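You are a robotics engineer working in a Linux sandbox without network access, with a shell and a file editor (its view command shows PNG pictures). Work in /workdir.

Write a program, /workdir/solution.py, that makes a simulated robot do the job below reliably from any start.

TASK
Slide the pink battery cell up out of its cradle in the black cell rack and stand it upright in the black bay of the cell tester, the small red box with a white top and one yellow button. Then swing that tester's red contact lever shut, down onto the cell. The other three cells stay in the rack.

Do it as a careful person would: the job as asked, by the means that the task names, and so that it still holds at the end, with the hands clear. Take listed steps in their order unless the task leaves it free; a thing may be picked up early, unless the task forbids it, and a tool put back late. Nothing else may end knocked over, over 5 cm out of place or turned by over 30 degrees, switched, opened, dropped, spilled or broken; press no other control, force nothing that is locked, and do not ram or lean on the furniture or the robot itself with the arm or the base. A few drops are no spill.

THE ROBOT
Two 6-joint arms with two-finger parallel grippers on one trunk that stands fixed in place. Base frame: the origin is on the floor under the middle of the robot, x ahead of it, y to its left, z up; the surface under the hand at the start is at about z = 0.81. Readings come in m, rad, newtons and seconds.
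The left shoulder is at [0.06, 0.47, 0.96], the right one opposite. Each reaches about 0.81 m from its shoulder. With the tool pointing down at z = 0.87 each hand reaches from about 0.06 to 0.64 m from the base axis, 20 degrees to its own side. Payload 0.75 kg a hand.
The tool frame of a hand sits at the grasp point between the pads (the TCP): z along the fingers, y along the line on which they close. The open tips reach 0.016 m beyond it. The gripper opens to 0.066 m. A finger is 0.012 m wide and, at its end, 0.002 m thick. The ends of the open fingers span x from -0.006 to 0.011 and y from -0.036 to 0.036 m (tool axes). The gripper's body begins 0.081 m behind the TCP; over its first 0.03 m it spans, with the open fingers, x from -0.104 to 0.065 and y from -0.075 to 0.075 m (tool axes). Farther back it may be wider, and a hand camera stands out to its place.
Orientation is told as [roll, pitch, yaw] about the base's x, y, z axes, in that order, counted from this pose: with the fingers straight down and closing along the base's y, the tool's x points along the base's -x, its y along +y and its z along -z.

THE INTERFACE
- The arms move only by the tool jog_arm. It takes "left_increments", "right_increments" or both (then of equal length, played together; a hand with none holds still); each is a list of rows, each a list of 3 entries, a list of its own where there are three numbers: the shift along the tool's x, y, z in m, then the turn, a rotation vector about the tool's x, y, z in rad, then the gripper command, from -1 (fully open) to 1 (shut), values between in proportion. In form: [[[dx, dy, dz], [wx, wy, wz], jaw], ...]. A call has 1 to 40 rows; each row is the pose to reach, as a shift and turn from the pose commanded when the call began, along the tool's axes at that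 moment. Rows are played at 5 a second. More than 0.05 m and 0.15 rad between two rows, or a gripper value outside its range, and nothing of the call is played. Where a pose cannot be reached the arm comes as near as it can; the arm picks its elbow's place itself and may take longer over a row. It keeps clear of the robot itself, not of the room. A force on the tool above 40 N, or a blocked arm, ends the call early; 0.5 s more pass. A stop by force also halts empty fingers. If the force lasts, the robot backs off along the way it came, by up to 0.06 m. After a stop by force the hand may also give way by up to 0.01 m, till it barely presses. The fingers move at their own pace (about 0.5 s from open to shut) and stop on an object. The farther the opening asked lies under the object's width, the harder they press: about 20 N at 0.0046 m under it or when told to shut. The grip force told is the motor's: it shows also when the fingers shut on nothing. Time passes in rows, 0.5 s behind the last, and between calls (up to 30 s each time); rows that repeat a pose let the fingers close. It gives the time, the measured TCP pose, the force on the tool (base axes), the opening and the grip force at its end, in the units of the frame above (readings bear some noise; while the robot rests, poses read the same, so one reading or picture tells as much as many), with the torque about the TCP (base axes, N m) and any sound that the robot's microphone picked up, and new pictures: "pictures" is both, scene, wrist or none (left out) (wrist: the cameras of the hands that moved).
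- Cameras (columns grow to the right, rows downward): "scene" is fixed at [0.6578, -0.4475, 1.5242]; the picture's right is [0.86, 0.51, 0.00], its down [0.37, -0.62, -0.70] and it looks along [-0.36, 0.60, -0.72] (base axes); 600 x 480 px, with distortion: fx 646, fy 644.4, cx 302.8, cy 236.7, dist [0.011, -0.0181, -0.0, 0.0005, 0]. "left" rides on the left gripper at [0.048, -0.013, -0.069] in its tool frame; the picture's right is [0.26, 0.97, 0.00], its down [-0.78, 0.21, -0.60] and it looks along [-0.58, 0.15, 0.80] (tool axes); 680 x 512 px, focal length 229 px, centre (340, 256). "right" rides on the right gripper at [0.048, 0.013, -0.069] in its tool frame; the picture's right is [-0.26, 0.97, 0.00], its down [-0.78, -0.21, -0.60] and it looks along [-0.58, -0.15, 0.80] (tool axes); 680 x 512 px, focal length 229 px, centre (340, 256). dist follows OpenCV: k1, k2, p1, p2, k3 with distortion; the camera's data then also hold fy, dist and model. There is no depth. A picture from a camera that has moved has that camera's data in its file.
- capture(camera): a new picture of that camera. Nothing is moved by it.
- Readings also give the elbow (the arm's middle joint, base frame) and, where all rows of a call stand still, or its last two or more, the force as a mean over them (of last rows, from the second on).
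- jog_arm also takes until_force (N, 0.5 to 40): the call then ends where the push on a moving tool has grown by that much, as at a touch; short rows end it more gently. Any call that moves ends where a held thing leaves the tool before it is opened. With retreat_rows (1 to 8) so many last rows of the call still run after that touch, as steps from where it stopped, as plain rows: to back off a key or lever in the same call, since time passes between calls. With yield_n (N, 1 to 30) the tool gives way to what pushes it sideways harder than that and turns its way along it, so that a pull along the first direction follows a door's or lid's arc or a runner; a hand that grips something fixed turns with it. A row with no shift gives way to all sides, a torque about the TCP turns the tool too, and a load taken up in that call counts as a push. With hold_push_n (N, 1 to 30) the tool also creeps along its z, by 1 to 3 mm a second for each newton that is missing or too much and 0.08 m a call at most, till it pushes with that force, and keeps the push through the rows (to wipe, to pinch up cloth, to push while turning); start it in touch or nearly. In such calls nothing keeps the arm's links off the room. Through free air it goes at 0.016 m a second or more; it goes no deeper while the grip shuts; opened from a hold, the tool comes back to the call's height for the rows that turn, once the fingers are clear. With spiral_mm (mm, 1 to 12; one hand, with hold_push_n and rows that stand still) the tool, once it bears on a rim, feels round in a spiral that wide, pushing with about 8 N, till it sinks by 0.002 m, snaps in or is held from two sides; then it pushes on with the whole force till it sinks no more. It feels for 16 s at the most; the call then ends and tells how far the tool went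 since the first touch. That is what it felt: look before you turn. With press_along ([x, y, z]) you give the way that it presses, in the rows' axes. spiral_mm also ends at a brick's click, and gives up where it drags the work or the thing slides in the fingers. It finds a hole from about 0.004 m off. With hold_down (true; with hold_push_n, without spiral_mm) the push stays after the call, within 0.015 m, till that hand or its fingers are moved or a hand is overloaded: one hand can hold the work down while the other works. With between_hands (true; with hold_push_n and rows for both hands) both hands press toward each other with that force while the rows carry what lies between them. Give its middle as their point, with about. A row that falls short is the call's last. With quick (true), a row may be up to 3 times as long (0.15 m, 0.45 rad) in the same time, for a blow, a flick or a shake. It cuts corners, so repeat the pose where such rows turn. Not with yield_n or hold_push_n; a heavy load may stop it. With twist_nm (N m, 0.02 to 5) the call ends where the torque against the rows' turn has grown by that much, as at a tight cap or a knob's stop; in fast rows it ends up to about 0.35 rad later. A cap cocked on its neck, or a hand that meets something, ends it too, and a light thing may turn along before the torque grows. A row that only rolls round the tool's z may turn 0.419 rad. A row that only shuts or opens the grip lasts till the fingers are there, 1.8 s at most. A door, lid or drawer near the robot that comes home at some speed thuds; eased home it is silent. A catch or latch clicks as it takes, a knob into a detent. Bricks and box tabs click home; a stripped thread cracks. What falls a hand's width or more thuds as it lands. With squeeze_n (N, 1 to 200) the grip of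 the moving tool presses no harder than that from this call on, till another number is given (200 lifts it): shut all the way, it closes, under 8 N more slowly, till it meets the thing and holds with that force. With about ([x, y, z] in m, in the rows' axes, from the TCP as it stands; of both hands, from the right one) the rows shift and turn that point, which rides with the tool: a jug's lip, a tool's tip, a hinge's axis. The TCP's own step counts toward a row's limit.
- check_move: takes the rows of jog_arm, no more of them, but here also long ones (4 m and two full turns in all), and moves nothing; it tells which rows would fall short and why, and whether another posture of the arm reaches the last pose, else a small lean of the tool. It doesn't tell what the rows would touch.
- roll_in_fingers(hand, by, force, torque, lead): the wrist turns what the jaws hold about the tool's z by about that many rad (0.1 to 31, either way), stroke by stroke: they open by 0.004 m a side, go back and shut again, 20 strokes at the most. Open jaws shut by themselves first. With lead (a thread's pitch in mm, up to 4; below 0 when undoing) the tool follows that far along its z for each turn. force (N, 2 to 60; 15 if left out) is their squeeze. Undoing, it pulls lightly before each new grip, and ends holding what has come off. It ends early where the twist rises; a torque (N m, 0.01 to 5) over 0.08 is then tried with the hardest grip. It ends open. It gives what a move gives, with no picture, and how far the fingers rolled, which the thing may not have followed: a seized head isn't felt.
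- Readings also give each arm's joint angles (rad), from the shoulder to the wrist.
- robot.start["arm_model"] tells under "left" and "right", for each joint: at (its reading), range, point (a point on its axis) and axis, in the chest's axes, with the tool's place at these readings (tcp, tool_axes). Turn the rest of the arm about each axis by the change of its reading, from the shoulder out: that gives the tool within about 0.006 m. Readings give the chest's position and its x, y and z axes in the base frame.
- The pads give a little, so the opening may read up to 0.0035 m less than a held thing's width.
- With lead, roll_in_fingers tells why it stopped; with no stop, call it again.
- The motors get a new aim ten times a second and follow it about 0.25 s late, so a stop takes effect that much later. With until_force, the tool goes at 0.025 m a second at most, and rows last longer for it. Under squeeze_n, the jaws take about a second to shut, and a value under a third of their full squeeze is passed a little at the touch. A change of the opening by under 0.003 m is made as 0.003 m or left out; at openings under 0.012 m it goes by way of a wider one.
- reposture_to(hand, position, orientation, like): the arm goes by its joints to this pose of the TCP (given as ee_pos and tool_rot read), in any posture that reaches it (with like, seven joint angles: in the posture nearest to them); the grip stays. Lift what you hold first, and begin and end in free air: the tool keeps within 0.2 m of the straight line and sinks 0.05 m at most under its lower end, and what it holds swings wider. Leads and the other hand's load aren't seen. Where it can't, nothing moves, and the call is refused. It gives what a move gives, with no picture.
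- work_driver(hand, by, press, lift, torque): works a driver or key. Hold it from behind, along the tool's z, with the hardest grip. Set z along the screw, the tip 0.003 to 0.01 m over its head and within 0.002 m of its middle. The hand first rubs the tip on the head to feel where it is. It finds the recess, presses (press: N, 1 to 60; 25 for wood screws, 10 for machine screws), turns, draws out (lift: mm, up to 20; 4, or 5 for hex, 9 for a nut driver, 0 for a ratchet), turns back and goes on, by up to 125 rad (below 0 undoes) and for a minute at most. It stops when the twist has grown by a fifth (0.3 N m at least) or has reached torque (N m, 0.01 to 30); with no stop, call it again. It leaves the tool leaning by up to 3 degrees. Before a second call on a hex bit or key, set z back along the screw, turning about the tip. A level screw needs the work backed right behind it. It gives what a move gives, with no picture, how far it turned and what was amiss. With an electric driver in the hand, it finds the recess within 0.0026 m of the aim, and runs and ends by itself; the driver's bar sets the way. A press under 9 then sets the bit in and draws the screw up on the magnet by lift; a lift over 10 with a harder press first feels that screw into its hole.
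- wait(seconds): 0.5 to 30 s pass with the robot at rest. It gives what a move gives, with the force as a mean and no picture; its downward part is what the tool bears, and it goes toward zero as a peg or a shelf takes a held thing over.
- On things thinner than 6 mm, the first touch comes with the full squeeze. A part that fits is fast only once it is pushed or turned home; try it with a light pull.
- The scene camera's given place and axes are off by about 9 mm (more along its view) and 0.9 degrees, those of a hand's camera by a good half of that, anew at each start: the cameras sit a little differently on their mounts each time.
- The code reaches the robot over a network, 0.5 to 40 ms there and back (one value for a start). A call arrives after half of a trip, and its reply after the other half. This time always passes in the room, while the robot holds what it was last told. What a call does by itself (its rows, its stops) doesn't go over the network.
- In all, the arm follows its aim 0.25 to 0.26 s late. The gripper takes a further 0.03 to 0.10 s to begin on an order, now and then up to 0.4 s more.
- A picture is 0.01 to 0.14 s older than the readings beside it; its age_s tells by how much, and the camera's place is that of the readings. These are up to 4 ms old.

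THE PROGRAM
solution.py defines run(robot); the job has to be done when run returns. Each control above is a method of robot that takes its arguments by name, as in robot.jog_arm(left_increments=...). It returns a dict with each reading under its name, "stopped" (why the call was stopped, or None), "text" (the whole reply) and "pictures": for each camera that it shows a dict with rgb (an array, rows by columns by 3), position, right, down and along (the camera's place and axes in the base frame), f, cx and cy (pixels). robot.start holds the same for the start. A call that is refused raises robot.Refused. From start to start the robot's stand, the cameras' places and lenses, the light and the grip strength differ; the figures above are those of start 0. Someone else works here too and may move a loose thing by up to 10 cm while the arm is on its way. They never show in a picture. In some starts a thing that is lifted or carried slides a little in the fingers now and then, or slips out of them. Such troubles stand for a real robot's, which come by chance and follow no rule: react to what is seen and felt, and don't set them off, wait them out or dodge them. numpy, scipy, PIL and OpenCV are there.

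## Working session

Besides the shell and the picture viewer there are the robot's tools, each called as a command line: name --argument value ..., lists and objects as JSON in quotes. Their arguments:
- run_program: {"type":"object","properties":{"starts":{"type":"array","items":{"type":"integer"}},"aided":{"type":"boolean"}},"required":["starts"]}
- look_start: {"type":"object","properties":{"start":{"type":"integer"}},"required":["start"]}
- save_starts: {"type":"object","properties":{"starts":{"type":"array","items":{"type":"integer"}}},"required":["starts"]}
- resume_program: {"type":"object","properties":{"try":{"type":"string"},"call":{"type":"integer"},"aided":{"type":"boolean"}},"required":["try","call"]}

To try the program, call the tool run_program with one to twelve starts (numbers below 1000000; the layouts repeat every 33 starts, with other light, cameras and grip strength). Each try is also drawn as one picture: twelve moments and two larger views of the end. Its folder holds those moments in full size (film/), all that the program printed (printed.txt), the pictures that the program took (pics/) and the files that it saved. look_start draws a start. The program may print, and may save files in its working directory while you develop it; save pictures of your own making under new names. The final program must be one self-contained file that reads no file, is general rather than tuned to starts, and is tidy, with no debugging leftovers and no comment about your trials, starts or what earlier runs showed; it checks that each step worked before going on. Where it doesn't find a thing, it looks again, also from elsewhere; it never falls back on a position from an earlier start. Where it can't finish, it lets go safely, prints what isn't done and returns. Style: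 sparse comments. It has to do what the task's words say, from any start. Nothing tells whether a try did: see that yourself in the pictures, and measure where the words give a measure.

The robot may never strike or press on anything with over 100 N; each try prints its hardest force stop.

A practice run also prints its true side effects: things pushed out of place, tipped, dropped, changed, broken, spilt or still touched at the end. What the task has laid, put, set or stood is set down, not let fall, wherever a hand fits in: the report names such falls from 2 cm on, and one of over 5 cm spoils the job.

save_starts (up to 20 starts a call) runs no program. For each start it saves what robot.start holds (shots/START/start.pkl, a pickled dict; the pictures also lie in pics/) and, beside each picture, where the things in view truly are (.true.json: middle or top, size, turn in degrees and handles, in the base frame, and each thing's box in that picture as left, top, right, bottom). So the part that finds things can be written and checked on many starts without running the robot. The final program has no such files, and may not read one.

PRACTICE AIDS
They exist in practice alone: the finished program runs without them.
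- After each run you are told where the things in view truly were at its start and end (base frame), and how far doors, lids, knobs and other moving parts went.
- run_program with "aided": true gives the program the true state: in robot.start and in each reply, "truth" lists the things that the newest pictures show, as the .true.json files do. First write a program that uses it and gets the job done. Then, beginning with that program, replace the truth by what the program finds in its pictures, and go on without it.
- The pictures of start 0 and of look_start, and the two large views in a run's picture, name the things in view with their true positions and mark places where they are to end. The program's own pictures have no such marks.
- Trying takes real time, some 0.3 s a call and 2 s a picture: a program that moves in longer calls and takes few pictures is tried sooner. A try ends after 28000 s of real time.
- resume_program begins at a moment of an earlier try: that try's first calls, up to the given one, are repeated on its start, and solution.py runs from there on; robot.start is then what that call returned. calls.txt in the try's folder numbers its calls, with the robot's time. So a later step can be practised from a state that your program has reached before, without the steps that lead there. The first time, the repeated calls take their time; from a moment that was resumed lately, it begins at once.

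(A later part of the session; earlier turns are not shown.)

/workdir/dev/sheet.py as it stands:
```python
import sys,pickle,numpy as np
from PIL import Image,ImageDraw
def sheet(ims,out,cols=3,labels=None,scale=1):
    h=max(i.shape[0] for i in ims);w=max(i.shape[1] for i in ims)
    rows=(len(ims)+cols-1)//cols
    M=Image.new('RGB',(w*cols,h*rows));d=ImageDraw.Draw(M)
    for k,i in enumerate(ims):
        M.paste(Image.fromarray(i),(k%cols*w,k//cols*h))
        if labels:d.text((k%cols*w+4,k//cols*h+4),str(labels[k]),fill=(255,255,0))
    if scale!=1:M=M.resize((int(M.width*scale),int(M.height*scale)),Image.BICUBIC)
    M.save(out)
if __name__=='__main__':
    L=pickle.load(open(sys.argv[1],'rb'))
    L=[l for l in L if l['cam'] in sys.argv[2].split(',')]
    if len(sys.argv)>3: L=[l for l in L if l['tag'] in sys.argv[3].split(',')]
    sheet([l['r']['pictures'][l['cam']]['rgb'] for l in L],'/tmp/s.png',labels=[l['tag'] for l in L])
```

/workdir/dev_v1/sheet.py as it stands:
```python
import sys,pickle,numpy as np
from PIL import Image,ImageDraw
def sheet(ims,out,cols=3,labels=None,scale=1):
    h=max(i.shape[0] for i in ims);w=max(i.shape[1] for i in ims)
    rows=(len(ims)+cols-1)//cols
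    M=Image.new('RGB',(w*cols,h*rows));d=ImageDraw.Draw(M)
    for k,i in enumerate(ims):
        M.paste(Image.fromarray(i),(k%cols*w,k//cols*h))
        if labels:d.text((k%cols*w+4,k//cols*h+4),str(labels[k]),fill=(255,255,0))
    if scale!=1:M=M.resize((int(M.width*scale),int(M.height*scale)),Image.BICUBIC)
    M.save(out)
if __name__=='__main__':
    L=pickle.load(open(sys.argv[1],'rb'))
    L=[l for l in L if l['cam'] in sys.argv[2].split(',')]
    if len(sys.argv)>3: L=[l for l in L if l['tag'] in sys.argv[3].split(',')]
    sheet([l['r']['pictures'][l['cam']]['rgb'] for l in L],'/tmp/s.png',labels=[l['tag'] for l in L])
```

```bash
cd /workdir && cat dev/p1_vision.py
```

```text
"""Move the pink cell from the rack into the tester's bay, then shut the contact lever on it.

Things are modelled as convex solids whose outlines are fitted to the pictures. A fit from a hand
camera places the thing relative to that hand, which cancels the error of the arm's readings.
"""
import functools

import cv2
import numpy as np
from numpy.linalg import inv, norm
from scipy.spatial import ConvexHull
from scipy.spatial.transform import Rotation

DESK, CONSOLE = 0.81, 0.66
UP, FLAT = np.array([0., 0., 1.]), np.array([1., 1., 0.])

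# Sizes in m. The tester's and the rack's frames lie on the desk, the cell's at its foot.
CELL_RADIUS, CELL_LENGTH, BEVEL, CAP_RADIUS = 0.00918, 0.0645, 0.0012, 0.0075
BAY, BAY_RIM = np.array([-0.035, 0.028, 0.031]), 0.053
BUTTON = np.array([-0.03, -0.032, 0.037])
PIVOT, LEVER_LENGTH, LEVER_BACK = np.array([-0.035, 0.056, 0.099]), 0.0436, 0.0035
SEATS = [np.array([x, y, 0.0065]) for x in (-0.028, 0.028) for y in (-0.046, 0., 0.046)]
CRADLE_RIM = 0.027

BLACK, WHITE, STEEL, GLASS = (25, 25, 27), (240, 240, 228), (130, 130, 130), (190, 215, 195)
PINK, YELLOW, RED, GREY = (200, 105, 160), (240, 205, 20), (170, 35, 35), (170, 172, 178)


class Failed(Exception):
    """A step did not work."""


class Lost(Failed):
    """Trying again will not help."""


# ---------------------------------------------------------------- geometry

def turn(rotvec):
    return Rotation.from_rotvec(rotvec).as_matrix()


def rotvec(R):
    return Rotation.from_matrix(R).as_rotvec()


def pose(R=np.eye(3), p=(0, 0, 0)):
    T = np.eye(4)
    T[:3, :3], T[:3, 3] = R, p
    return T


def shift(p):
    return pose(p=p)


def apply(T, P):
    return P @ T[:3, :3].T + T[:3, 3]


def angle_between(a, b):
    return np.degrees(np.arctan2(norm(np.cross(a, b)), np.dot(a, b)))


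def hand_axes(heading, pitch):
    """Tool axes with the fingers raised by pitch from straight down, toward heading (degrees)."""
    return Rotation.from_euler('yz', [-pitch, heading], degrees=True).as_matrix() @ np.diag([-1., 1., -1.])


def box(x0, x1, y0, y1, z0, z1):
    return np.array([[x, y, z] for x in (x0, x1) for y in (y0, y1) for z in (z0, z1)])


def block(x, y, z0, z1):
    return box(-x, x, -y, y, z0, z1)


def perimeter(x, y, z):
    along = np.linspace(-1, 1, int(max(x, y) / .002))
    return np.array([p for t in along for side in (-1, 1) for p in ([t * x, side * y, z], [side * x, t * y, z])])


def lathe(*profile, n=32):
    a = np.arange(n) * 2 * np.pi / n
    return np.vstack([np.c_[r * np.cos(a), r * np.sin(a), np.full(n, z)] for r, z in profile])


# ---------------------------------------------------------------- models

class Solid:
    """Convex part. Higher layers cover lower ones; without a colour it only hides what is behind."""

    def __init__(self, points, colour, layer, traced=True):
        self.points, self.colour, self.layer = points, colour, layer
        self.traced = traced and colour is not None


def cell_solid(foot=(0, 0, 0), colour=PINK, start=BEVEL):
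    return Solid(lathe((CELL_RADIUS, start), (CELL_RADIUS, CELL_LENGTH - BEVEL)) + foot, colour, 4)


def seated_cell(foot, rim, colour=PINK):
    sunk = rim - foot[2]
    return [cell_solid(foot, colour, sunk + .003), Solid(lathe((.0105, sunk - .004), (.0105, sunk + .005)) + foot, None, 4.1)]


def tester_model():
    post = np.vstack([block(.0043, .0034, .029, .094), block(.0052, .0025, .029, .094)])
    return [Solid(np.vstack([block(.0685, .057, .004, .0275), block(.0655, .06, .004, .0275)]), RED, 0, traced=False),
            Solid(block(.07, .06, .0287, .029), WHITE, 1),
            Solid(box(.0255, .0545, -.0432, .0432, .029, .0315), BLACK, 2),
            Solid(box(.0288, .0512, -.0399, .0399, .0314, .0315), GLASS, 3),
            Solid(lathe((.0124, .029), (.0124, .0323)) + BUTTON * FLAT, STEEL, 3),
            Solid(lathe((.009, .0323), (.009, .0375), (.008, .0385)) + BUTTON * FLAT, YELLOW, 4),
            Solid(block(.01385, .0139, .029, .05285) + BAY * FLAT, BLACK, 4),
            Solid(post + PIVOT * FLAT, BLACK, 4),
            Solid(block(.0085, .005, -.007, .005) + PIVOT, None, 5),
            *(Solid(lathe((.0018, .029), (.0018, .0295), n=12) + [x, y, 0], STEEL, 2)
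              for x in (-.0643, .0643) for y in (-.0539, .0539))]


def lever_frame(angle):
    return pose(turn([-np.radians(angle), 0, 0]), PIVOT)


def lever_solid(angle):
    return Solid(apply(lever_frame(angle), box(-.005, .005, -LEVER_LENGTH, -.005, -.0007, LEVER_BACK)), RED, 4)


def rack_model(cells):
    """cells: colour by seat number."""
    plate = np.vstack([block(.0497, .0697, .0019, .0031), block(.0487, .0687, .0004, .0039)])
    solids = [Solid(plate, BLACK, 0)] + [Solid(block(.0138, .0138, .004, .0267) + s * FLAT, BLACK, 1) for s in SEATS]
    for seat, colour in cells.items():
        solids += seated_cell(SEATS[seat], CRADLE_RIM, colour)
    return solids


def finger_model(opening):
    tip = box(-.0009, .009, .0001, .0017, .016, .016)
    waist = box(-.0135, .0163, .0035, .0175, -.02, -.02)
    root = np.vstack([box(-.014, .017, .002, .018, -.018, -.018), box(-.022, .027, .004, .028, -.046, -.046),
                      box(-.022, .02, .005, .03, -.062, -.062)])
    solids = []
    for side in (-1, 1):
        solids += [Solid((np.vstack([tip, waist]) + [0, opening / 2, 0]) * [1, side, 1], BLACK, 8),
                   Solid((root + [0, opening / 2, 0]) * [1, side, 1], None, 9)]
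    return solids


# ---------------------------------------------------------------- fitting outlines

class View:
    """A picture with its camera. T is the camera's pose; hidden marks pixels that show other things."""

    def __init__(self, picture):
        self.rgb = np.ascontiguousarray(picture['rgb'], np.float32)
        self.size = np.array(self.rgb.shape[1::-1])
        self.f = np.array([picture['f'], picture.get('fy', picture['f'])])
        self.centre = np.array([picture['cx'], picture['cy']]) - .5
        self.dist = np.array(picture.get('dist', np.zeros(5)), float)
        axes = Rotation.from_matrix(np.c_[picture['right'], picture['down'], picture['along']])
        self.T = pose(axes.as_matrix(), picture['position'])
        self.hidden = np.zeros(self.rgb.shape[:2], bool)
        self.blurred = {}

    def project(self, T, points):
        P = apply(inv(self.T) @ T, points)
        q = P[..., :2] / np.maximum(P[..., 2:], 1e-3)
        r2 = np.minimum((q * q).sum(-1, keepdims=True), 1)
        return q * (1 + self.dist[0] * r2 + self.dist[1] * r2 * r2) * self.f + self.centre

    def depth(self, T, points):
        return apply(inv(self.T) @ T, points)[..., 2]

    def on_level(self, pixel, z):
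        ray = self.T[:3, :3] @ np.r_[(pixel - self.centre) / self.f, 1]
        return self.T[:3, 3] + ray * (z - self.T[2, 3]) / min(ray[2], -1e-3)

    def colours(self, pixels, blur=0):
        if blur and blur not in self.blurred:
            self.blurred[blur] = cv2.GaussianBlur(self.rgb, (0, 0), blur)
        image, mode = (self.blurred[blur], cv2.INTER_NEAREST) if blur else (self.rgb, cv2.INTER_CUBIC)
        u, v = np.moveaxis(np.float32(pixels), -1, 0)
        return cv2.remap(image, np.ascontiguousarray(u), np.ascontiguousarray(v), mode, borderMode=cv2.BORDER_REPLICATE)

    def lookup(self, image, pixels):
        u, v = np.clip(np.round(pixels).astype(int), 0, self.size - 1).T
        return image[v, u]

    def draw(self, solids, T):
        """Which solid each pixel shows, the corners of each one's outline, and the drawing order."""
        eye = (inv(T) @ self.T)[:2, 3]
        order = sorted(range(len(solids)), key=lambda i: (solids[i].layer, -norm(solids[i].points[:, :2].mean(0) - eye)))
        label = np.full(self.hidden.shape, -1, np.int32)
        corners = {}
        for i in order:
            points = solids[i].points[self.depth(T, solids[i].points) > .004]
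            if len(points) > 3:
                pixels = self.project(T, points)
                hull = cv2.convexHull(np.float32(pixels), returnPoints=False).ravel()
                cv2.fillConvexPoly(label, np.int32(np.round(pixels[hull] * 16)), i, shift=4)
                corners[i] = points[hull]
        return label, corners, np.argsort(order)

    def hide(self, solids, T, margin=4):
        covered = np.uint8(self.draw(solids, T)[0] >= 0)
        self.hidden = self.hidden | (cv2.dilate(covered, np.ones((2 * margin + 1,) * 2, np.uint8)) > 0)

    def mask(self, hues, saturation):
        """Pixels of that colour, with the colour cast taken out."""
        cast = np.median(self.rgb[self.rgb.min(2) > np.percentile(self.rgb.min(2), 70) - 1], 0)
        hsv = cv2.cvtColor(np.float32(cv2.GaussianBlur(self.rgb, (0, 0), .7) / cast), cv2.COLOR_RGB2HSV)
        mask = (hsv[..., 0] > hues[0]) & (hsv[..., 0] < hues[1]) & (hsv[..., 1] > saturation) & (hsv[..., 2] > .2)
        return cv2.morphologyEx(np.uint8(mask), cv2.MORPH_OPEN, np.ones((2, 2), np.uint8))

    def pink(self):
        return self.mask((302, 348), .2)


def colour_step(inner, outer):
    """Change of colour from outside to inside an outline. Against an unknown ground only hue is relied on."""
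    inner = np.array(inner, float)
    if outer is None:
        outer = np.full(3, inner.mean()) if np.ptp(inner) > 60 else GREY
    return inner - outer


def outline(view, solids, T, gap=3.):
    """Visible outline samples: points, pixels, outward normals, expected colour steps; None if too few."""
    label, corners, rank = view.draw(solids, T)
    found = []
    for i, V in corners.items():
        if not solids[i].traced:
            continue
        pixels, depth = view.project(T, V), view.depth(T, V)
        sides = np.roll(pixels, -1, 0) - pixels
        length = norm(sides, axis=1) + 1e-9
        start = np.cumsum(length) - length
        s = np.arange(gap / 2, min(length.sum(), 6000), gap)
        a = np.searchsorted(start, s, 'right') - 1
        b = (a + 1) % len(V)
        t = (s - start[a]) / length[a]
        t = (t * depth[a] / (t * depth[a] + (1 - t) * depth[b]))[:, None]
        X = V[a] * (1 - t) + V[b] * t
        x = view.project(T, X)
        n = sides[a, ::-1] * [1, -1] / length[a, None]
        n *= np.sign(((x - pixels.mean(0)) * n).sum(1))[:, None]
        behind = view.lookup(label, x + 2.7 * n)
        ok = (x > 5).all(1) & (x < view.size - 6).all(1) & ~view.lookup(view.hidden, x)
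        ok &= (view.lookup(label, x - 1.7 * n) == i) & (view.lookup(label, x + 1.6 * n) == behind)
        for j in np.unique(behind[ok]):
            if j >= 0 and (rank[j] >= rank[i] or solids[j].colour in (None, solids[i].colour)):
                continue
            use = ok & (behind == j)
            step = colour_step(solids[i].colour, solids[j].colour if j >= 0 else None)
            found.append(np.c_[X[use], x[use], n[use], np.tile(step, (use.sum(), 1))])
    return np.split(np.vstack(found), [3, 5, 7], 1) if sum(map(len, found)) >= 12 else None


def find_edges(view, x, n, step, reach):
    """For each sample the nearest clear edge along its normal, and how far it is to be trusted."""
    s = np.arange(-reach - 1.5, reach + 1.6, .5)
    line = x[:, None] + s[:, None] * n[:, None]
    profile = sum(view.colours(line + k * n[:, None, ::-1] * [-1, 1]) for k in (-1, 0, 1)) / 3
    change, s = profile[:, :-4] - profile[:, 4:], s[2:-2]
    g = norm(change, axis=2)
    g *= (change * step[:, None]).sum(2) > -.3 * g * norm(step, axis=1)[:, None]
    peak = (g[:, 1:-1] >= g[:, :-2]) & (g[:, 1:-1] > g[:, 2:])
    merit = peak * np.sqrt(g[:, 1:-1]) * np.exp(-.5 * (s[1:-1] / reach) ** 2)
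    k = merit.argmax(1) + 1
    before, top, after = (g[np.arange(len(x)), k + d] for d in (-1, 0, 1))
    offset = s[k] + np.clip(.25 * (before - after) / np.minimum(before - 2 * top + after, -1e-6), -.5, .5)
    return x + offset[:, None] * n, np.clip((top - 8) / 30, 0, 1) * (merit.max(1) > 0)


def refine(view, solids, T, prior, doubt, reaches=(6, 4, 3, 2, 2)):
    """Pose that puts the outline on the edges, and the share of the outline that then lies on one.

    doubt: how far the pose may lie from prior, as three shifts and three turns in the model's axes.
    """
    stiffness = 1 / np.square(doubt)
    share = 0
    for reach in reaches:
        samples = outline(view, solids, T, 3 if len(solids) > 1 else 1.5)
        if samples is None:
            return T, 0
        X, x, n, step = samples
        edges, trust = find_edges(view, x, n, step, reach)
        for i in range(4):
            miss = ((view.project(T, X) - edges) * n).sum(1)
            moved = [view.project(T @ pose(turn(d[3:]), d[:3]), X) for d in np.eye(6) * 1e-5]
            J = (((moved - edges) * n).sum(2) - miss).T / 1e-5
            scale = max(.4, reach / (2 + 1.5 * i))
            w = trust / (1 + (miss / scale) ** 2) ** 2 / (2 * scale) ** 2
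            D = inv(prior) @ T
            pull = stiffness * np.r_[D[:3, 3], rotvec(D[:3, :3])]
            d = -np.linalg.solve(J.T @ (J * w[:, None]) + np.diag(stiffness), J.T @ (w * miss) + pull)
            T = T @ pose(turn(d[3:]), d[:3])
        share = np.sum((np.abs(miss) < .8) & (trust > .15)) / max(len(miss), 70)
    return T, share


def match(view, samples, T, moves, width):
    """How well the colours on both sides of the outline agree, for each move (shift, turn) of the model."""
    X, _, n, step = (a[::max(1, len(a) // 150)] for a in samples)
    middle = samples[0].mean(0)
    x = view.project(T, (X - middle) @ turn(moves[:, 3:]).transpose(0, 2, 1) + middle + moves[:, None, :3])
    change = view.colours(x - width * n, width / 2) - view.colours(x + width * n, width / 2)
    return np.clip(1.5 * (change * step).sum(2) / (step * step).sum(1), -1, 1).mean(1)


def search(view, solids, T, doubt):
    """Random search round T that narrows down on the best matches."""
    samples = outline(view, solids, T)
    if samples is None:
        return T
    rng = np.random.default_rng(0)
    pixels = max(doubt[:3]) * view.f[0] / np.median(view.depth(T, samples[0]))
    best = np.zeros((1, 6))
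    for part, count in ((1, 1500), (.4, 800), (.2, 800), (.1, 500)):
        spread = np.multiply(doubt, [part] * 3 + [max(part, .3)] * 3)
        moves = np.vstack([best, best[rng.integers(len(best), size=count)] + rng.normal(size=(count, 6)) * spread])
        score = match(view, samples, T, moves, int(np.clip(pixels * part * .4, 2, 9)))
        best = moves[np.argsort(-score)[:int(40 * part) + 4]]
    middle = samples[0].mean(0)
    return T @ pose(turn(best[0, 3:]), middle + best[0, :3]) @ shift(-middle)


def fit(view, solids, guess, doubt):
    """The better of a fit from the guess and, unless that is plainly right, one from a search round it."""
    best = refine(view, solids, guess, guess, doubt)
    if best[1] < .8:
        best = max(best, refine(view, solids, search(view, solids, guess, doubt), guess, doubt), key=lambda f: f[1])
    return best


# ---------------------------------------------------------------- finding things

FOUND = .6
ROUGH = [.01, .01, .01, .04, .04, .06]
FLIP = np.diag([1., -1., -1., 1.])


def patches(mask):
    _, label, stats, _ = cv2.connectedComponentsWithStats(mask)
    ranked = 1 + np.argsort(-stats[1:, cv2.CC_STAT_AREA])
    return [np.argwhere(label == i)[:, ::-1] for i in ranked[:40] if stats[i, cv2.CC_STAT_AREA] >= 12]


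def locate(view, mask, area, variants, doubt=ROUGH):
    """Look for a model on the desk round the mask's patches of about that area.

    variants: (solids, the patch's place in them). Gives the pose, the fit's share and the variant's number.
    """
    trials = []
    moves = np.array([[x, y, 0, 0, 0, 0] for x in np.linspace(-.008, .008, 5) for y in np.linspace(-.008, .008, 5)])
    for patch in patches(mask):
        for number, (solids, place) in enumerate(variants):
            spot = view.on_level(patch.mean(0), DESK + place[2])
            scale = view.f[0] / view.depth(np.eye(4), spot)
            if not (.25 < spot[0] < CONSOLE + .02 and abs(spot[1]) < .7 and .15 < len(patch) / (area * scale ** 2) < 2.5):
                continue
            for heading in np.radians(np.arange(0, 360, 12)):
                T = pose(turn(heading * UP), spot) @ shift(-place)
                samples = outline(view, solids, T, gap=4)
                if samples is not None:
                    score = match(view, samples, T, moves, int(np.clip(.005 * scale, 2, 9)))
                    trials.append((score.max(), T @ shift(moves[score.argmax(), :3]), number))
    trials.sort(key=lambda t: -t[0])
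    fits = [(*fit(view, variants[number][0], T, doubt), number) for _, T, number in trials[:4]]
    return max(fits, key=lambda f: f[1], default=(None, 0, 0))


def pink_along(view, cell, heights):
    """Whether the side of the cell that faces the camera is pink at these heights."""
    eye = (inv(cell) @ view.T)[:3, 3] * FLAT
    lines = [turn(a * UP) @ eye / norm(eye) * CELL_RADIUS + heights[:, None] * UP for a in np.linspace(-.6, .6, 5)]
    return sum(view.lookup(view.pink, view.project(cell, line)) for line in lines) >= 2


def stands_at(view, cell):
    return pink_along(view, cell, np.linspace(.028, .058, 20)).mean() > .7


def slide_of(view, cell):
    """How far along its axis the cell lies from that pose, going by its top; None if it is not there."""
    heights = np.arange(0, CELL_LENGTH + .025, .0003)
    pink = heights[pink_along(view, cell, heights)]
    return pink.max() - CELL_LENGTH if len(pink) > 30 else None


class Thing:
    T = solids = None

    def follow(self, view):
        """Fit it anew. Gives how far it is from where it was thought to be, inf if it is not in view."""
        before = self.T
        T, share = fit(view, self.solids, before, ROUGH)
        if share > FOUND:
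            self.T = T
        elif not self.find(view):
            return np.inf
        return norm(self.T[:3, 3] - before[:3, 3])


class Tester(Thing):
    name, solids = 'cell tester', tester_model()

    def find(self, view):
        T, share, _ = locate(view, view.mask((38, 68), .45), 3e-4, [(self.solids, BUTTON)])
        if share > FOUND:
            self.T = T
        return share > FOUND

    @property
    def mouth(self):
        return self.T @ shift(BAY * FLAT + BAY_RIM * UP)

    def holds_cell(self, view):
        return stands_at(view, self.T @ shift(BAY))

    def lever_angle(self, view):
        """Degrees from shut, or None if the lever is not seen."""
        scores = []
        for angle in range(-8, 102):
            samples = outline(view, [lever_solid(angle)], self.T, gap=2)
            if samples is not None:
                scores.append((match(view, samples, self.T, np.zeros((1, 6)), 2)[0], angle))
        score, angle = max(scores, default=(0, 0))
        return angle if score > .3 else None

    def obstacles(self):
        post = [block(.0052, .0034, z, z) + PIVOT for z in np.arange(-.07, 0, .005)]
        hinge = [block(.0085, .005, z, z) + PIVOT for z in np.arange(-.008, .008, .004)]
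        lever = [box(-.005, .005, -.0034, .0075, z, z) + PIVOT for z in np.arange(0, .046, .004)]
        body = [perimeter(.07, .06, .029), perimeter(.014, .014, BAY_RIM - .008) + BAY * FLAT, lathe((.01, 0), n=12) + BUTTON]
        return apply(self.T, np.vstack(post + hinge + lever + body))


class Rack(Thing):
    name = 'rack with the pink cell'

    def find(self, view):
        # The rack looks the same from both sides, so one row of seats covers all cases.
        variants = [(rack_model({seat: PINK}), SEATS[seat] + .042 * UP) for seat in range(3)]
        T, share, seat = locate(view, view.pink, 7e-4, variants)
        if share <= FOUND or not stands_at(view, T @ shift(SEATS[seat])):
            return False
        self.T, self.seat, self.others = T, seat, {}
        for seat in set(range(len(SEATS))) - {self.seat}:
            side = view.project(self.T, SEATS[seat] + np.linspace(.04, .056, 9)[:, None] * UP)
            colour = tuple(np.median(view.colours(side[None])[0], 0).tolist())
            samples = outline(view, [cell_solid(SEATS[seat], colour, .03)], self.T) if np.ptp(colour) > 60 else None
            if samples is not None and match(view, samples, self.T, np.zeros((1, 6)), 2)[0] > .4:
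                self.others[seat] = colour
        self.solids = rack_model({self.seat: PINK, **self.others})
        return True

    @property
    def cell(self):
        return self.T @ shift(SEATS[self.seat])

    @property
    def mouth(self):
        return self.T @ shift(SEATS[self.seat] * FLAT + CRADLE_RIM * UP)

    def obstacles(self):
        cell = lathe(*((CELL_RADIUS, z) for z in np.linspace(.02, CELL_LENGTH, 8)), n=12)
        cradles = [perimeter(.014, .014, CRADLE_RIM - .005) + seat * FLAT for seat in SEATS]
        return apply(self.T, np.vstack([cell + SEATS[seat] for seat in self.others] + cradles))


class LooseCell(Thing):
    """The pink cell out of any holder. Its frame lies at its middle."""
    name, solids = 'pink cell', [cell_solid(-CELL_LENGTH / 2 * UP)]

    def find(self, view):
        fits = []
        for tilt in np.radians([90, 65, 40, 0]):
            rest = pose(turn([0, tilt, 0]))
            points = apply(rest, self.solids[0].points)
            middles = [(ground - points[:, 2].min()) * UP for ground in (0, CRADLE_RIM)]
            variants = [([Solid(points + middle, PINK, 4)], middle) for middle in middles]
            T, share, number = locate(view, view.pink, 1.2e-3, variants, [.01, .01, .01, .04, .06, .1])
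            if share > FOUND:
                fits.append((share + .15 * (tilt > 1.5), T @ shift(middles[number]) @ rest))
        if fits:
            before, self.T = self.T, max(fits, key=lambda f: f[0])[1]
            if before is not None and before[:3, 2] @ self.T[:3, 2] < 0:
                self.T = self.T @ FLIP
        return bool(fits)

    def orient(self, view):
        """Point the frame at the top, whose cap is not pink like the foot. Tells whether an end showed."""
        if (inv(self.T) @ view.T)[2, 3] < 0:
            self.T = self.T @ FLIP
        eye = (inv(self.T) @ view.T)[:3, 3] - CELL_LENGTH / 2 * UP
        near = eye * FLAT / norm(eye * FLAT)
        u, v = np.mgrid[-.013:.013:21j, -.013:.013:21j].reshape(2, -1, 1)
        faces = u * np.cross(near, UP) + v * near + np.linspace(.02, .05, 41)[:, None, None] * UP
        pixels = view.project(self.T, faces)
        red, green, blue = np.moveaxis(view.colours(pixels), -1, 0)
        pinkness = 1 - 2 * (green + 10) / (red + blue + 20)
        foot = np.hypot(u, np.minimum(v, 0)) < CELL_RADIUS
        top = foot & (np.hypot(u, v) > CAP_RADIUS)
        as_foot, as_top = np.corrcoef(np.c_[foot, top].T, pinkness)[:2, 2:].max(1)
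        print('end', view.n, round(angle_between(eye, UP)), round(as_foot, 2), round(as_top, 2))
        if angle_between(eye, UP) > 64 or view.lookup(view.hidden, pixels[20]).any() or max(as_foot, as_top) < .6:
            return False
        if as_foot - as_top > .21:
            self.T = self.T @ FLIP
        return not .12 < as_foot - as_top <= .21

    @property
    def cell(self):
        return self.T @ shift(-CELL_LENGTH / 2 * UP)
```

```bash
cd /workdir && cat dev/p2_arm.py; cat dev/log.py; cat dev/testbed.py; cat dev/res.py; cat dev/h3.py
```

```text
# ---------------------------------------------------------------- arms

JOINTS = [0, 1, 3, 4, 5, 6]
SLACK = np.array([5, 42, 18, 5.5, 8.5, 6]) * 1e-3
WIDE, REACH = 0.066, 0.61
WRIST = shift([0, 0, -.2])


def between(A, B, parts):
    spin = rotvec(B[:3, :3] @ A[:3, :3].T)
    return [pose(turn(spin * t) @ A[:3, :3], A[:3, 3] + t * (B[:3, 3] - A[:3, 3])) for t in np.arange(1, parts + 1) / parts]


def steps(A, B, length, angle):
    D = inv(A) @ B
    return between(A, B, int(max(norm(D[:3, 3]) / length, norm(rotvec(D[:3, :3])) / angle)) + 1)


class Arm:
    """Each joint stops short of its aim by its sag and half its slack, so moves aim that much beyond."""

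    def __init__(self, robot, side):
        self.robot, self.side, self.outward = robot, side, 1 if side == 'left' else -1
        model = robot.start['arm_model'][side]
        chest = pose(np.transpose(robot.start['chest axes']), robot.start['chest position'])
        self.zero, self.limits, points, axes = (np.array([model[k][j] for j in JOINTS]) for k in ('at', 'range', 'point', 'axis'))
        self.points, self.axes = apply(chest, points), axes / norm(axes, axis=1)[:, None] @ chest[:3, :3].T
        self.tool = chest @ pose(Rotation.from_matrix(np.transpose(model['tool_axes'])).as_matrix(), model['tcp'])
        self.read(robot.start)
        self.aim, self.sag = self.T, np.zeros(6)
        self.jaw, self.mount = WIDE, None

    def read(self, reply):
        R = Rotation.from_euler('xyz', reply[self.side + '_tool_rot']).as_matrix() @ hand_axes(0, 0)
        self.T = pose(R, reply[self.side + '_ee_pos'])
        self.opening = reply[self.side + '_opening']
        self.q = self.inverse(self.T, np.array(reply[self.side + '_joint angles'])[JOINTS])[0]

    def forward(self, q):
        """The tool's pose, and a point on each joint's axis with its direction."""
        T, points, axes = np.eye(4), [], []
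        for R, point, axis in zip(turn(self.axes * (q - self.zero)[:, None]), self.points, self.axes):
            points.append(apply(T, point))
            axes.append(T[:3, :3] @ axis)
            T = T @ pose(R, point - R @ point)
        return T @ self.tool, np.array(points), np.array(axes)

    def inverse(self, goal, q):
        """Joint angles near q for that pose, and whether they reach it."""
        for _ in range(25):
            T, points, axes = self.forward(q)
            miss = np.r_[goal[:3, 3] - T[:3, 3], .2 * rotvec(goal[:3, :3] @ T[:3, :3].T)]
            if norm(miss) < 1e-5:
                return q, True
            J = np.c_[np.cross(axes, T[:3, 3] - points), .2 * axes].T
            d = np.linalg.solve(J.T @ J + 1e-5 * np.eye(6), J.T @ miss)
            q = np.clip(q + d / max(1, np.abs(d).max() / .4), *self.limits.T)
        return q, False

    def posture(self, T):
        """Joint angles for that pose, or None."""
        if norm((T @ WRIST)[:3, 3] - self.points[1]) < REACH:
            for roll in (1.7, -1.4):
                q, reached = self.inverse(T, np.array([.8, .6, 1.5, -.8, 1., roll]))
                if reached:
                    return q

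    def strain(self, T):
        """0 in an easy posture, 1 where the elbow or the wrist is nearly straight or a joint near its stop."""
        q = self.posture(T)
        if q is None:
            return np.inf
        near_stop = 1 - np.abs(q[:, None] - self.limits).min(1) / .3
        return norm(np.maximum([(1.35 - q[2]) / .5, (.7 - q[4]) / .35, *near_stop], 0))

    def above(self, T, height):
        """That pose raised, and drawn toward the shoulder so that it stays within reach."""
        inward = (self.points[1] - T[:3, 3]) * FLAT
        return shift(height * (UP + .3 * inward / norm(inward))) @ T

    def jog(self, increments, **options):
        rows = [[D[:3, 3].tolist(), rotvec(D[:3, :3]).tolist(), 1 - 2 * self.jaw / WIDE] for D in increments]
        reply = self.robot.jog_arm(**{self.side + '_increments': rows}, **options)
        self.read(reply)
        if reply['stopped'] or options:
            self.aim = self.forward(self.q + self.sag)[0]
        return reply['stopped']

    def play(self, aims):
        rows = [self.aim]
        for aim in aims:
            rows += steps(rows[-1], aim, .045, .14)
        for i in range(1, len(rows), 40):
            stopped = self.jog(inv(rows[i - 1]) @ rows[i:i + 40])
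            if stopped:
                raise Failed(f'the {self.side} arm: {stopped}')
        self.aim = aims[-1]

    def move(self, *goals, pace=.025, free=True):
        """Go through the poses in straight lines, pace m a row. Unless free, the hand may be touching something."""
        path, start = [self.q], self.T
        for goal in goals:
            for T in steps(start, goal, pace, 4 * pace):
                q, reached = self.inverse(T, path[-1])
                if not reached:
                    raise Failed(f'the {self.side} arm cannot reach {np.round(goal[:3, 3], 3)}')
                path.append(q)
            start = goal
        path = np.array(path)
        resting = np.clip(self.inverse(self.aim, self.q)[0] - self.q - self.sag, -.3 * SLACK, .3 * SLACK)
        leads = self.sag + np.where(np.ptp(path, axis=0) > 1e-3, np.sign(np.diff(path, axis=0)) * SLACK / 2, resting)
        self.play([self.forward(q)[0] for q in (path[0] + leads[0], *(path[1:] + leads), path[-1] + leads[-1])])
        if free:
            self.sag += .5 * (path[-1] - self.q) * (np.abs(path[-1] - path[0]) > .004)

    def go(self, *goals, within=.002, pace=.025):
        """Move through free air and correct until the hand is that near the last pose."""
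        for _ in range(3):
            self.move(*goals, pace=pace)
            goals = goals[-1:]
            D = inv(goals[0]) @ self.T
            if max(norm(D[:3, 3]), .06 * norm(rotvec(D[:3, :3]))) < within:
                break

    def travel(self, goal):
        """A long move: the wrist goes straight while the hand turns the way round that the joints allow."""
        q = self.posture(goal)
        if q is None:
            raise Failed(f'the {self.side} arm cannot reach {np.round(goal[:3, 3], 3)}')
        start, end = (self.T @ WRIST)[:3, 3], (goal @ WRIST)[:3, 3]
        self.move(*(pose(self.forward(self.q + t * (q - self.q))[0][:3, :3], start + t * (end - start)) @ inv(WRIST)
                    for t in np.arange(1, 7) / 6))

    def nudge(self, offset):
        """Shift the aim without turning it, which keeps the wrist steady."""
        self.play([shift(offset) @ self.aim])

    def lower(self, depth):
        """Sink by that much at most, till the hand stays behind its aim. Tells whether it did."""
        lag = 0
        for _ in range(int(depth / .003)):
            height = self.T[2, 3]
            self.nudge(-.003 * UP)
            lag = max(lag + .003 - (height - self.T[2, 3]), 0)
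            if lag > .007:
                return True
        return False

    def feel(self, direction):
        """Press that way and let the robot feel round for the hole."""
        self.jog([np.eye(4)] * 3, hold_push_n=5, spiral_mm=3, press_along=(direction @ self.aim[:3, :3]).tolist())

    def grip(self, opening):
        self.jaw = opening
        self.play([self.aim] * 3)

    def look(self):
        """A picture from the hand. The open fingers' place in it tells how the camera sits on its mount."""
        view = View(self.robot.capture(camera=self.side)['pictures'][self.side])
        fingers = finger_model(self.opening)
        if self.mount is None and self.opening > .03:
            seen, share = fit(view, fingers, self.T, [.005] * 3 + [.006] * 3)
            if share > FOUND:
                self.mount = inv(seen) @ view.T
        if self.mount is not None:
            view.T = self.T @ self.mount
        view.hide(fingers, self.T)
        return view


# ---- development logging
import pickle, sys
np.set_printoptions(precision=1, suppress=True, linewidth=170)
LOG = []


def note(tag, view=None, **kw):
    LOG.append(dict(tag=tag, view=None if view is None else dict(T=view.T.copy(), n=view.n, hidden=np.packbits(view.hidden)), **kw))


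class Tap:
    def __init__(self, robot):
        self._r, self.start, self.Refused = robot, robot.start, robot.Refused
        self.calls = [('start', {}, robot.start)]

    def __getattr__(self, name):
        def call(**kw):
            r = getattr(self._r, name)(**kw)
            for p in r.get('pictures', {}).values():
                p['n'] = len(self.calls)
            self.calls.append((name, kw, r))
            if r.get('stopped'):
                print('  STOP', len(self.calls) - 1, r['stopped'])
            for line in r['text'].split('\n'):
                if 'sound' in line.lower() or 'heard' in line.lower():
                    print('  SOUND', len(self.calls) - 1, line)
                if 'since the first' in line:
                    print('  FEEL', len(self.calls) - 1, line[-30:])
            return r
        return call


_init = View.__init__
def _view(self, picture):
    _init(self, picture)
    self.n = picture.get('n', 0)
View.__init__ = _view

_run = run
def run(robot):
    global TAP
    TAP = Tap(robot)
    out, sys.stdout = sys.stdout, open('dev.txt', 'w')
    try:
        _run(TAP)
    finally:
        sys.stdout.close()
        sys.stdout = out
        print(*[l for l in open('dev.txt') if l.startswith(('Not done', 'Done', '!'))], end='')
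        pickle.dump(dict(calls=TAP.calls, notes=LOG), open('log.pkl', 'wb'))


_fit = fit
def fit(view, solids, guess, doubt):
    T, share = _fit(view, solids, guess, doubt)
    if 'TAP' in globals() and sys._getframe(1).f_code.co_name not in ('locate', '<listcomp>'):
        note('fit', view, solids=[(s.points, s.colour, s.layer, s.traced) for s in solids], T=T, share=share, guess=guess, doubt=doubt)
        D = inv(guess) @ T
        print(view.n, 'fit', len(solids), '%.2f' % share, D[:3, 3] * 1e3, np.degrees(rotvec(D[:3, :3])))
    return T, share


_move = Arm.move
def move(self, *goals, **kw):
    r = _move(self, *goals, **kw)
    g = goals[-1]
    print(len(TAP.calls) - 1, 'move', self.side[0], g[:3, 3] * 1e3, 'err', (self.T[:3, 3] - g[:3, 3]) * 1e3, '%.1f deg' % np.degrees(norm(rotvec(self.T[:3, :3] @ g[:3, :3].T))),
          'F', TAP.calls[-1][2].get(self.side + '_force'), 'q %.2f %.2f' % (self.q[2], self.q[4]))
    return r
Arm.move = move


_slide = slide_of
def slide_of(view, cell):
    s = _slide(view, cell)
    if s is None or abs(s) > .003:
        print('slide', view.n, None if s is None else round(s * 1e3, 1))
    return s


# ---- development test-bed: let go of the cell once, near the rack or over the tester
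_insert = Job.insert
def insert(self):
    if not getattr(self, 'tested', 0):
        self.tested = 1
        rng = np.random.default_rng(int(abs(self.robot.start['left_ee_pos'][0] * 1e4 + self.robot.start['right_ee_pos'][1] * 1e5)))
        t = rng.uniform(.15, .9)
        if rng.random() < .5:
            self.arm.move(self.cell @ shift([-.04 * t, 0, .004]) @ inv(self.held))
        else:
            at = lambda back: facing(self.tester.mouth, 0, back, .012) @ inv(self.held)
            self.arm.move(self.cell @ shift([-.045, 0, .004]) @ inv(self.held), at(.06))
            self.tester.follow(self.look())
            self.arm.move(at(.045 * t))
        self.arm.grip(.021)
        self.arm.grip(0)
        raise Failed('test drop')
    return _insert(self)
Job.insert = insert
import sys,glob;sys.path.insert(0,'/workdir/dev')
from show import *
for d in sorted(glob.glob(f'/workdir/runs/{sys.argv[1]}*'),key=lambda d:int(d.split('start')[1])):
    try: L=pickle.load(open(d+'/log.pkl','rb'))
    except Exception: print(d,'no log');continue
    t=open(d+'/dev.txt').read().split('\n')
    ev=[' '.join(l.split())[:46] for l in t if l.strip().startswith(('STOP','SOUND','FEEL','Not done','left ','right ','bay head','lever ','!','inside','slide','end'))]
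    last={};mv=[];tilt=None
    for i,(n,k,r) in enumerate(L['calls']):
        for x in r.get('truth',[]):
            if x['name'] in('cell rack','cell tester','clamp meter'):
                p=np.array(x['centre'])
                if x['name'] in last and norm(p-last[x['name']])>.0045: mv.append(f"{i}:{x['name']} {np.round((p-last[x['name']])*1e3)} yaw {x['yaw']}")
                last[x['name']]=p
            if x['name']=='battery cell' and abs(x['centre'][2]-.873)<.002: tilt=x['tilt']
    print(d.split('/')[-1],'|',' ; '.join(ev),'|',mv,'tilt',tilt)
import sys,glob;sys.path.insert(0,'/workdir/dev')
from show import *
np.set_printoptions(precision=1,suppress=True,linewidth=200,sign=' ')
def armT(L,n,side):
    while side+'_ee_pos' not in L['calls'][n][2]: n-=1
    r=L['calls'][n][2]
    return pose(Rotation.from_euler('xyz',r[side+'_tool_rot']).as_matrix()@hand_axes(0,0),r[side+'_ee_pos'])
def istester(nt): return len(nt['solids'])==13 and tuple(nt['solids'][0][1])==RED
E=[];F=[]
for d in sorted(glob.glob('/workdir/runs/01[248]_*')):
    L=load(d.split('/')[-1]);txt=open(d+'/dev.txt').read()
    if 'slide' in txt.split('inside')[0] or 'inside' not in txt: continue
    g=[i for i,(n,k,r) in enumerate(L['calls']) if n=='jog_arm' and list(k.values())[0][-1][2]>.99][0]
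    side=list(L['calls'][g][1])[0].split('_')[0]
    rk=[nt for nt in L['notes'] if nt['view']['n']<g and not istester(nt) and len(nt['solids'])>6][-1]
    C=rk['T']@shift(SEATS[1])
    held=inv(armT(L,g,side))@C
    z=held[:3,2]*[1,0,1];z/=norm(z);y=np.array([0,1.,0]);h2=pose(np.c_[np.cross(y,z),y,z],held[:3,3]*[1,0,1])
    lat=apply(held,np.array([0,0,.034]))[1]*1e3;roll=np.degrees(held[1,2])
    for nt in L['notes']:
        n=nt['view']['n']
        if n>g and istester(nt):
            B=nt['T']@shift(BAY);D=inv(B)@armT(L,n,side)@h2
            cf=[c for c in L['notes'] if c['view']['n']==n and len(c['solids'])==1]
            if abs(D[0,3])<.008 and D[2,3]>.024 and cf:
                t=L['calls'][n][2]['truth'];c=[x for x in t if x['name']=='battery cell' and x['centre'][2]>.88][0]
                b=[x for x in t if x['name']=='cell tester'][0]
                tr=(np.array(c['centre'])-np.array(b['centre'])*FLAT-DESK*UP-BAY)*1e3
                Df=inv(B)@cf[0]['T'];m=np.array([0,0,.03225])
                ea,ef=apply(D,m)*1e3-tr,apply(Df,m)*1e3-tr;E.append(ea);F.append(ef)
                print(d[-11:].ljust(11),side[0],n,'lat %.1f roll %.1f'%(lat,roll),'anchor',ea,np.degrees(D[:2,2]),'fit',ef,np.degrees(Df[:2,2]),'tilt',c['tilt'])
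                break
print(np.mean(E,0),np.std(E,0),np.mean(F,0),np.std(F,0))
```

```bash
cd /workdir && python3 dev/h3.py 2>&1 | tail -45; cat dev/show.py; ls runs | tail -20
```

```text
/014_start2 l 20 lat 0.1 roll -0.2 anchor [-0.4  0.1 -0.6] [-1.  -0.3] fit [-1.  -0.6  0.2] [ 0.8 -1.1] tilt 1
/014_start6 r 22 lat -0.1 roll 0.3 anchor [-1.3 -0.1  1.3] [-0.1  0. ] fit [-0.7 -0.  -0.8] [-1.3  0.5] tilt 2
/014_start7 l 20 lat -0.7 roll 0.2 anchor [-0.3  0.4  3.1] [ 2.5  0.1] fit [-0.3  0.5 -0.2] [ 1.2  0. ] tilt 2
/014_start9 r 22 lat 0.5 roll -0.4 anchor [ 0.1  0.3 -0.4] [ 0.2  0.3] fit [ 0.1  0.4 -0.3] [ 0.5 -0. ] tilt 0
018_start12 r 24 lat 0.6 roll -0.1 anchor [ 0.3  0.4 -0.3] [ 0.5 -0. ] fit [ 0.5  0.1 -0.7] [-1. -0.] tilt 0
018_start13 l 23 lat 1.3 roll 0.1 anchor [ 1.  -0.1 -1.4] [-1.  -0.4] fit [ 0.3 -0.2 -0.8] [-0.5 -0.1] tilt 1
018_start14 l 27 lat -1.2 roll -0.0 anchor [ 0.7  0.5  0.5] [-0.3 -0.6] fit [ 0.9  0.6  0.8] [ 1.7  0.2] tilt 0
018_start16 l 25 lat 0.3 roll 0.2 anchor [ 0.6 -0.2 -0.1] [ 2.2  0.2] fit [ 0.  -0.4 -0.6] [ 1.2 -0. ] tilt 3
018_start17 l 26 lat -0.3 roll -0.1 anchor [ 0.4  0.5 -0.7] [-3.  -0.7] fit [-1.8  0.2 -0.9] [ 2.1  0.2] tilt 3
018_start18 l 20 lat -0.6 roll 0.4 anchor [-0.5  0.5 -0.2] [ 0.2 -0.1] fit [ 0.1  0.4 -0.2] [-0.9 -0.1] tilt 0
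018_start21 l 25 lat -0.3 roll 0.1 anchor [ 0.2 -0.2 -1.1] [ 1.1  0.1] fit [ 0.2 -0.2  0.3] [ 0.6  0.1] tilt 1
[ 0.1  0.2 -0. ] [ 0.6  0.3  1.2] [-0.1  0.1 -0.3] [ 0.7  0.4  0.5]
import sys,pickle,numpy as np,cv2
sys.path.insert(0,'/workdir/dev')
from p1_vision import *
from sheet import sheet
def load(run):
    import glob
    return pickle.load(open(sorted(glob.glob(f'/workdir/runs/{run}*/log.pkl'),key=len)[0],'rb'))
def pic(L,n):
    return list(L['calls'][n][2]['pictures'].values())[0]
def over(L,note,scale=1,crop=None):
    v=View(pic(L,note['view']['n']));v.T=note['view']['T']
    v.hidden=np.unpackbits(note['view']['hidden']).reshape(v.hidden.shape)>0
    im=np.uint8(v.rgb)
    if scale!=1: im=cv2.resize(im,None,fx=scale,fy=scale,interpolation=cv2.INTER_CUBIC)
    s=outline(v,[Solid(*a) for a in note['solids']],note['T'])
    if s is not None:
        for x in s[1]: cv2.circle(im,tuple(int(c) for c in np.round((x+.5)*scale-.5)),0 if scale<2 else 1,(0,255,0),-1)
    return im
if __name__=='__main__':
    L=load(sys.argv[1])
    caps=[i for i,c in enumerate(L['calls']) if c[0]=='capture']
    print(caps)
    ns=[int(a) for a in sys.argv[2].split(',')] if len(sys.argv)>2 and sys.argv[2]!='all' else caps
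    ims=[]
    for n in ns:
        im=pic(L,n)['rgb'].copy()
        for nt in L['notes']:
            if nt['view'] and nt['view']['n']==n and 'solids' in nt:
                o=over(L,nt);m=(o==[0,255,0]).all(2);im[m]=o[m]
        ims.append(im[:330,100:620] if len(sys.argv)<=3 else im)
    sheet(ims,'/tmp/s.png',cols=3,labels=ns)
016_start0
016_start1
016_start10
016_start5
016_start6
016_start8
017_start11
017_start2
017_start3
017_start4
017_start7
017_start9
018_start12
018_start13
018_start14
018_start15
018_start16
018_start17
018_start18
018_start21
```

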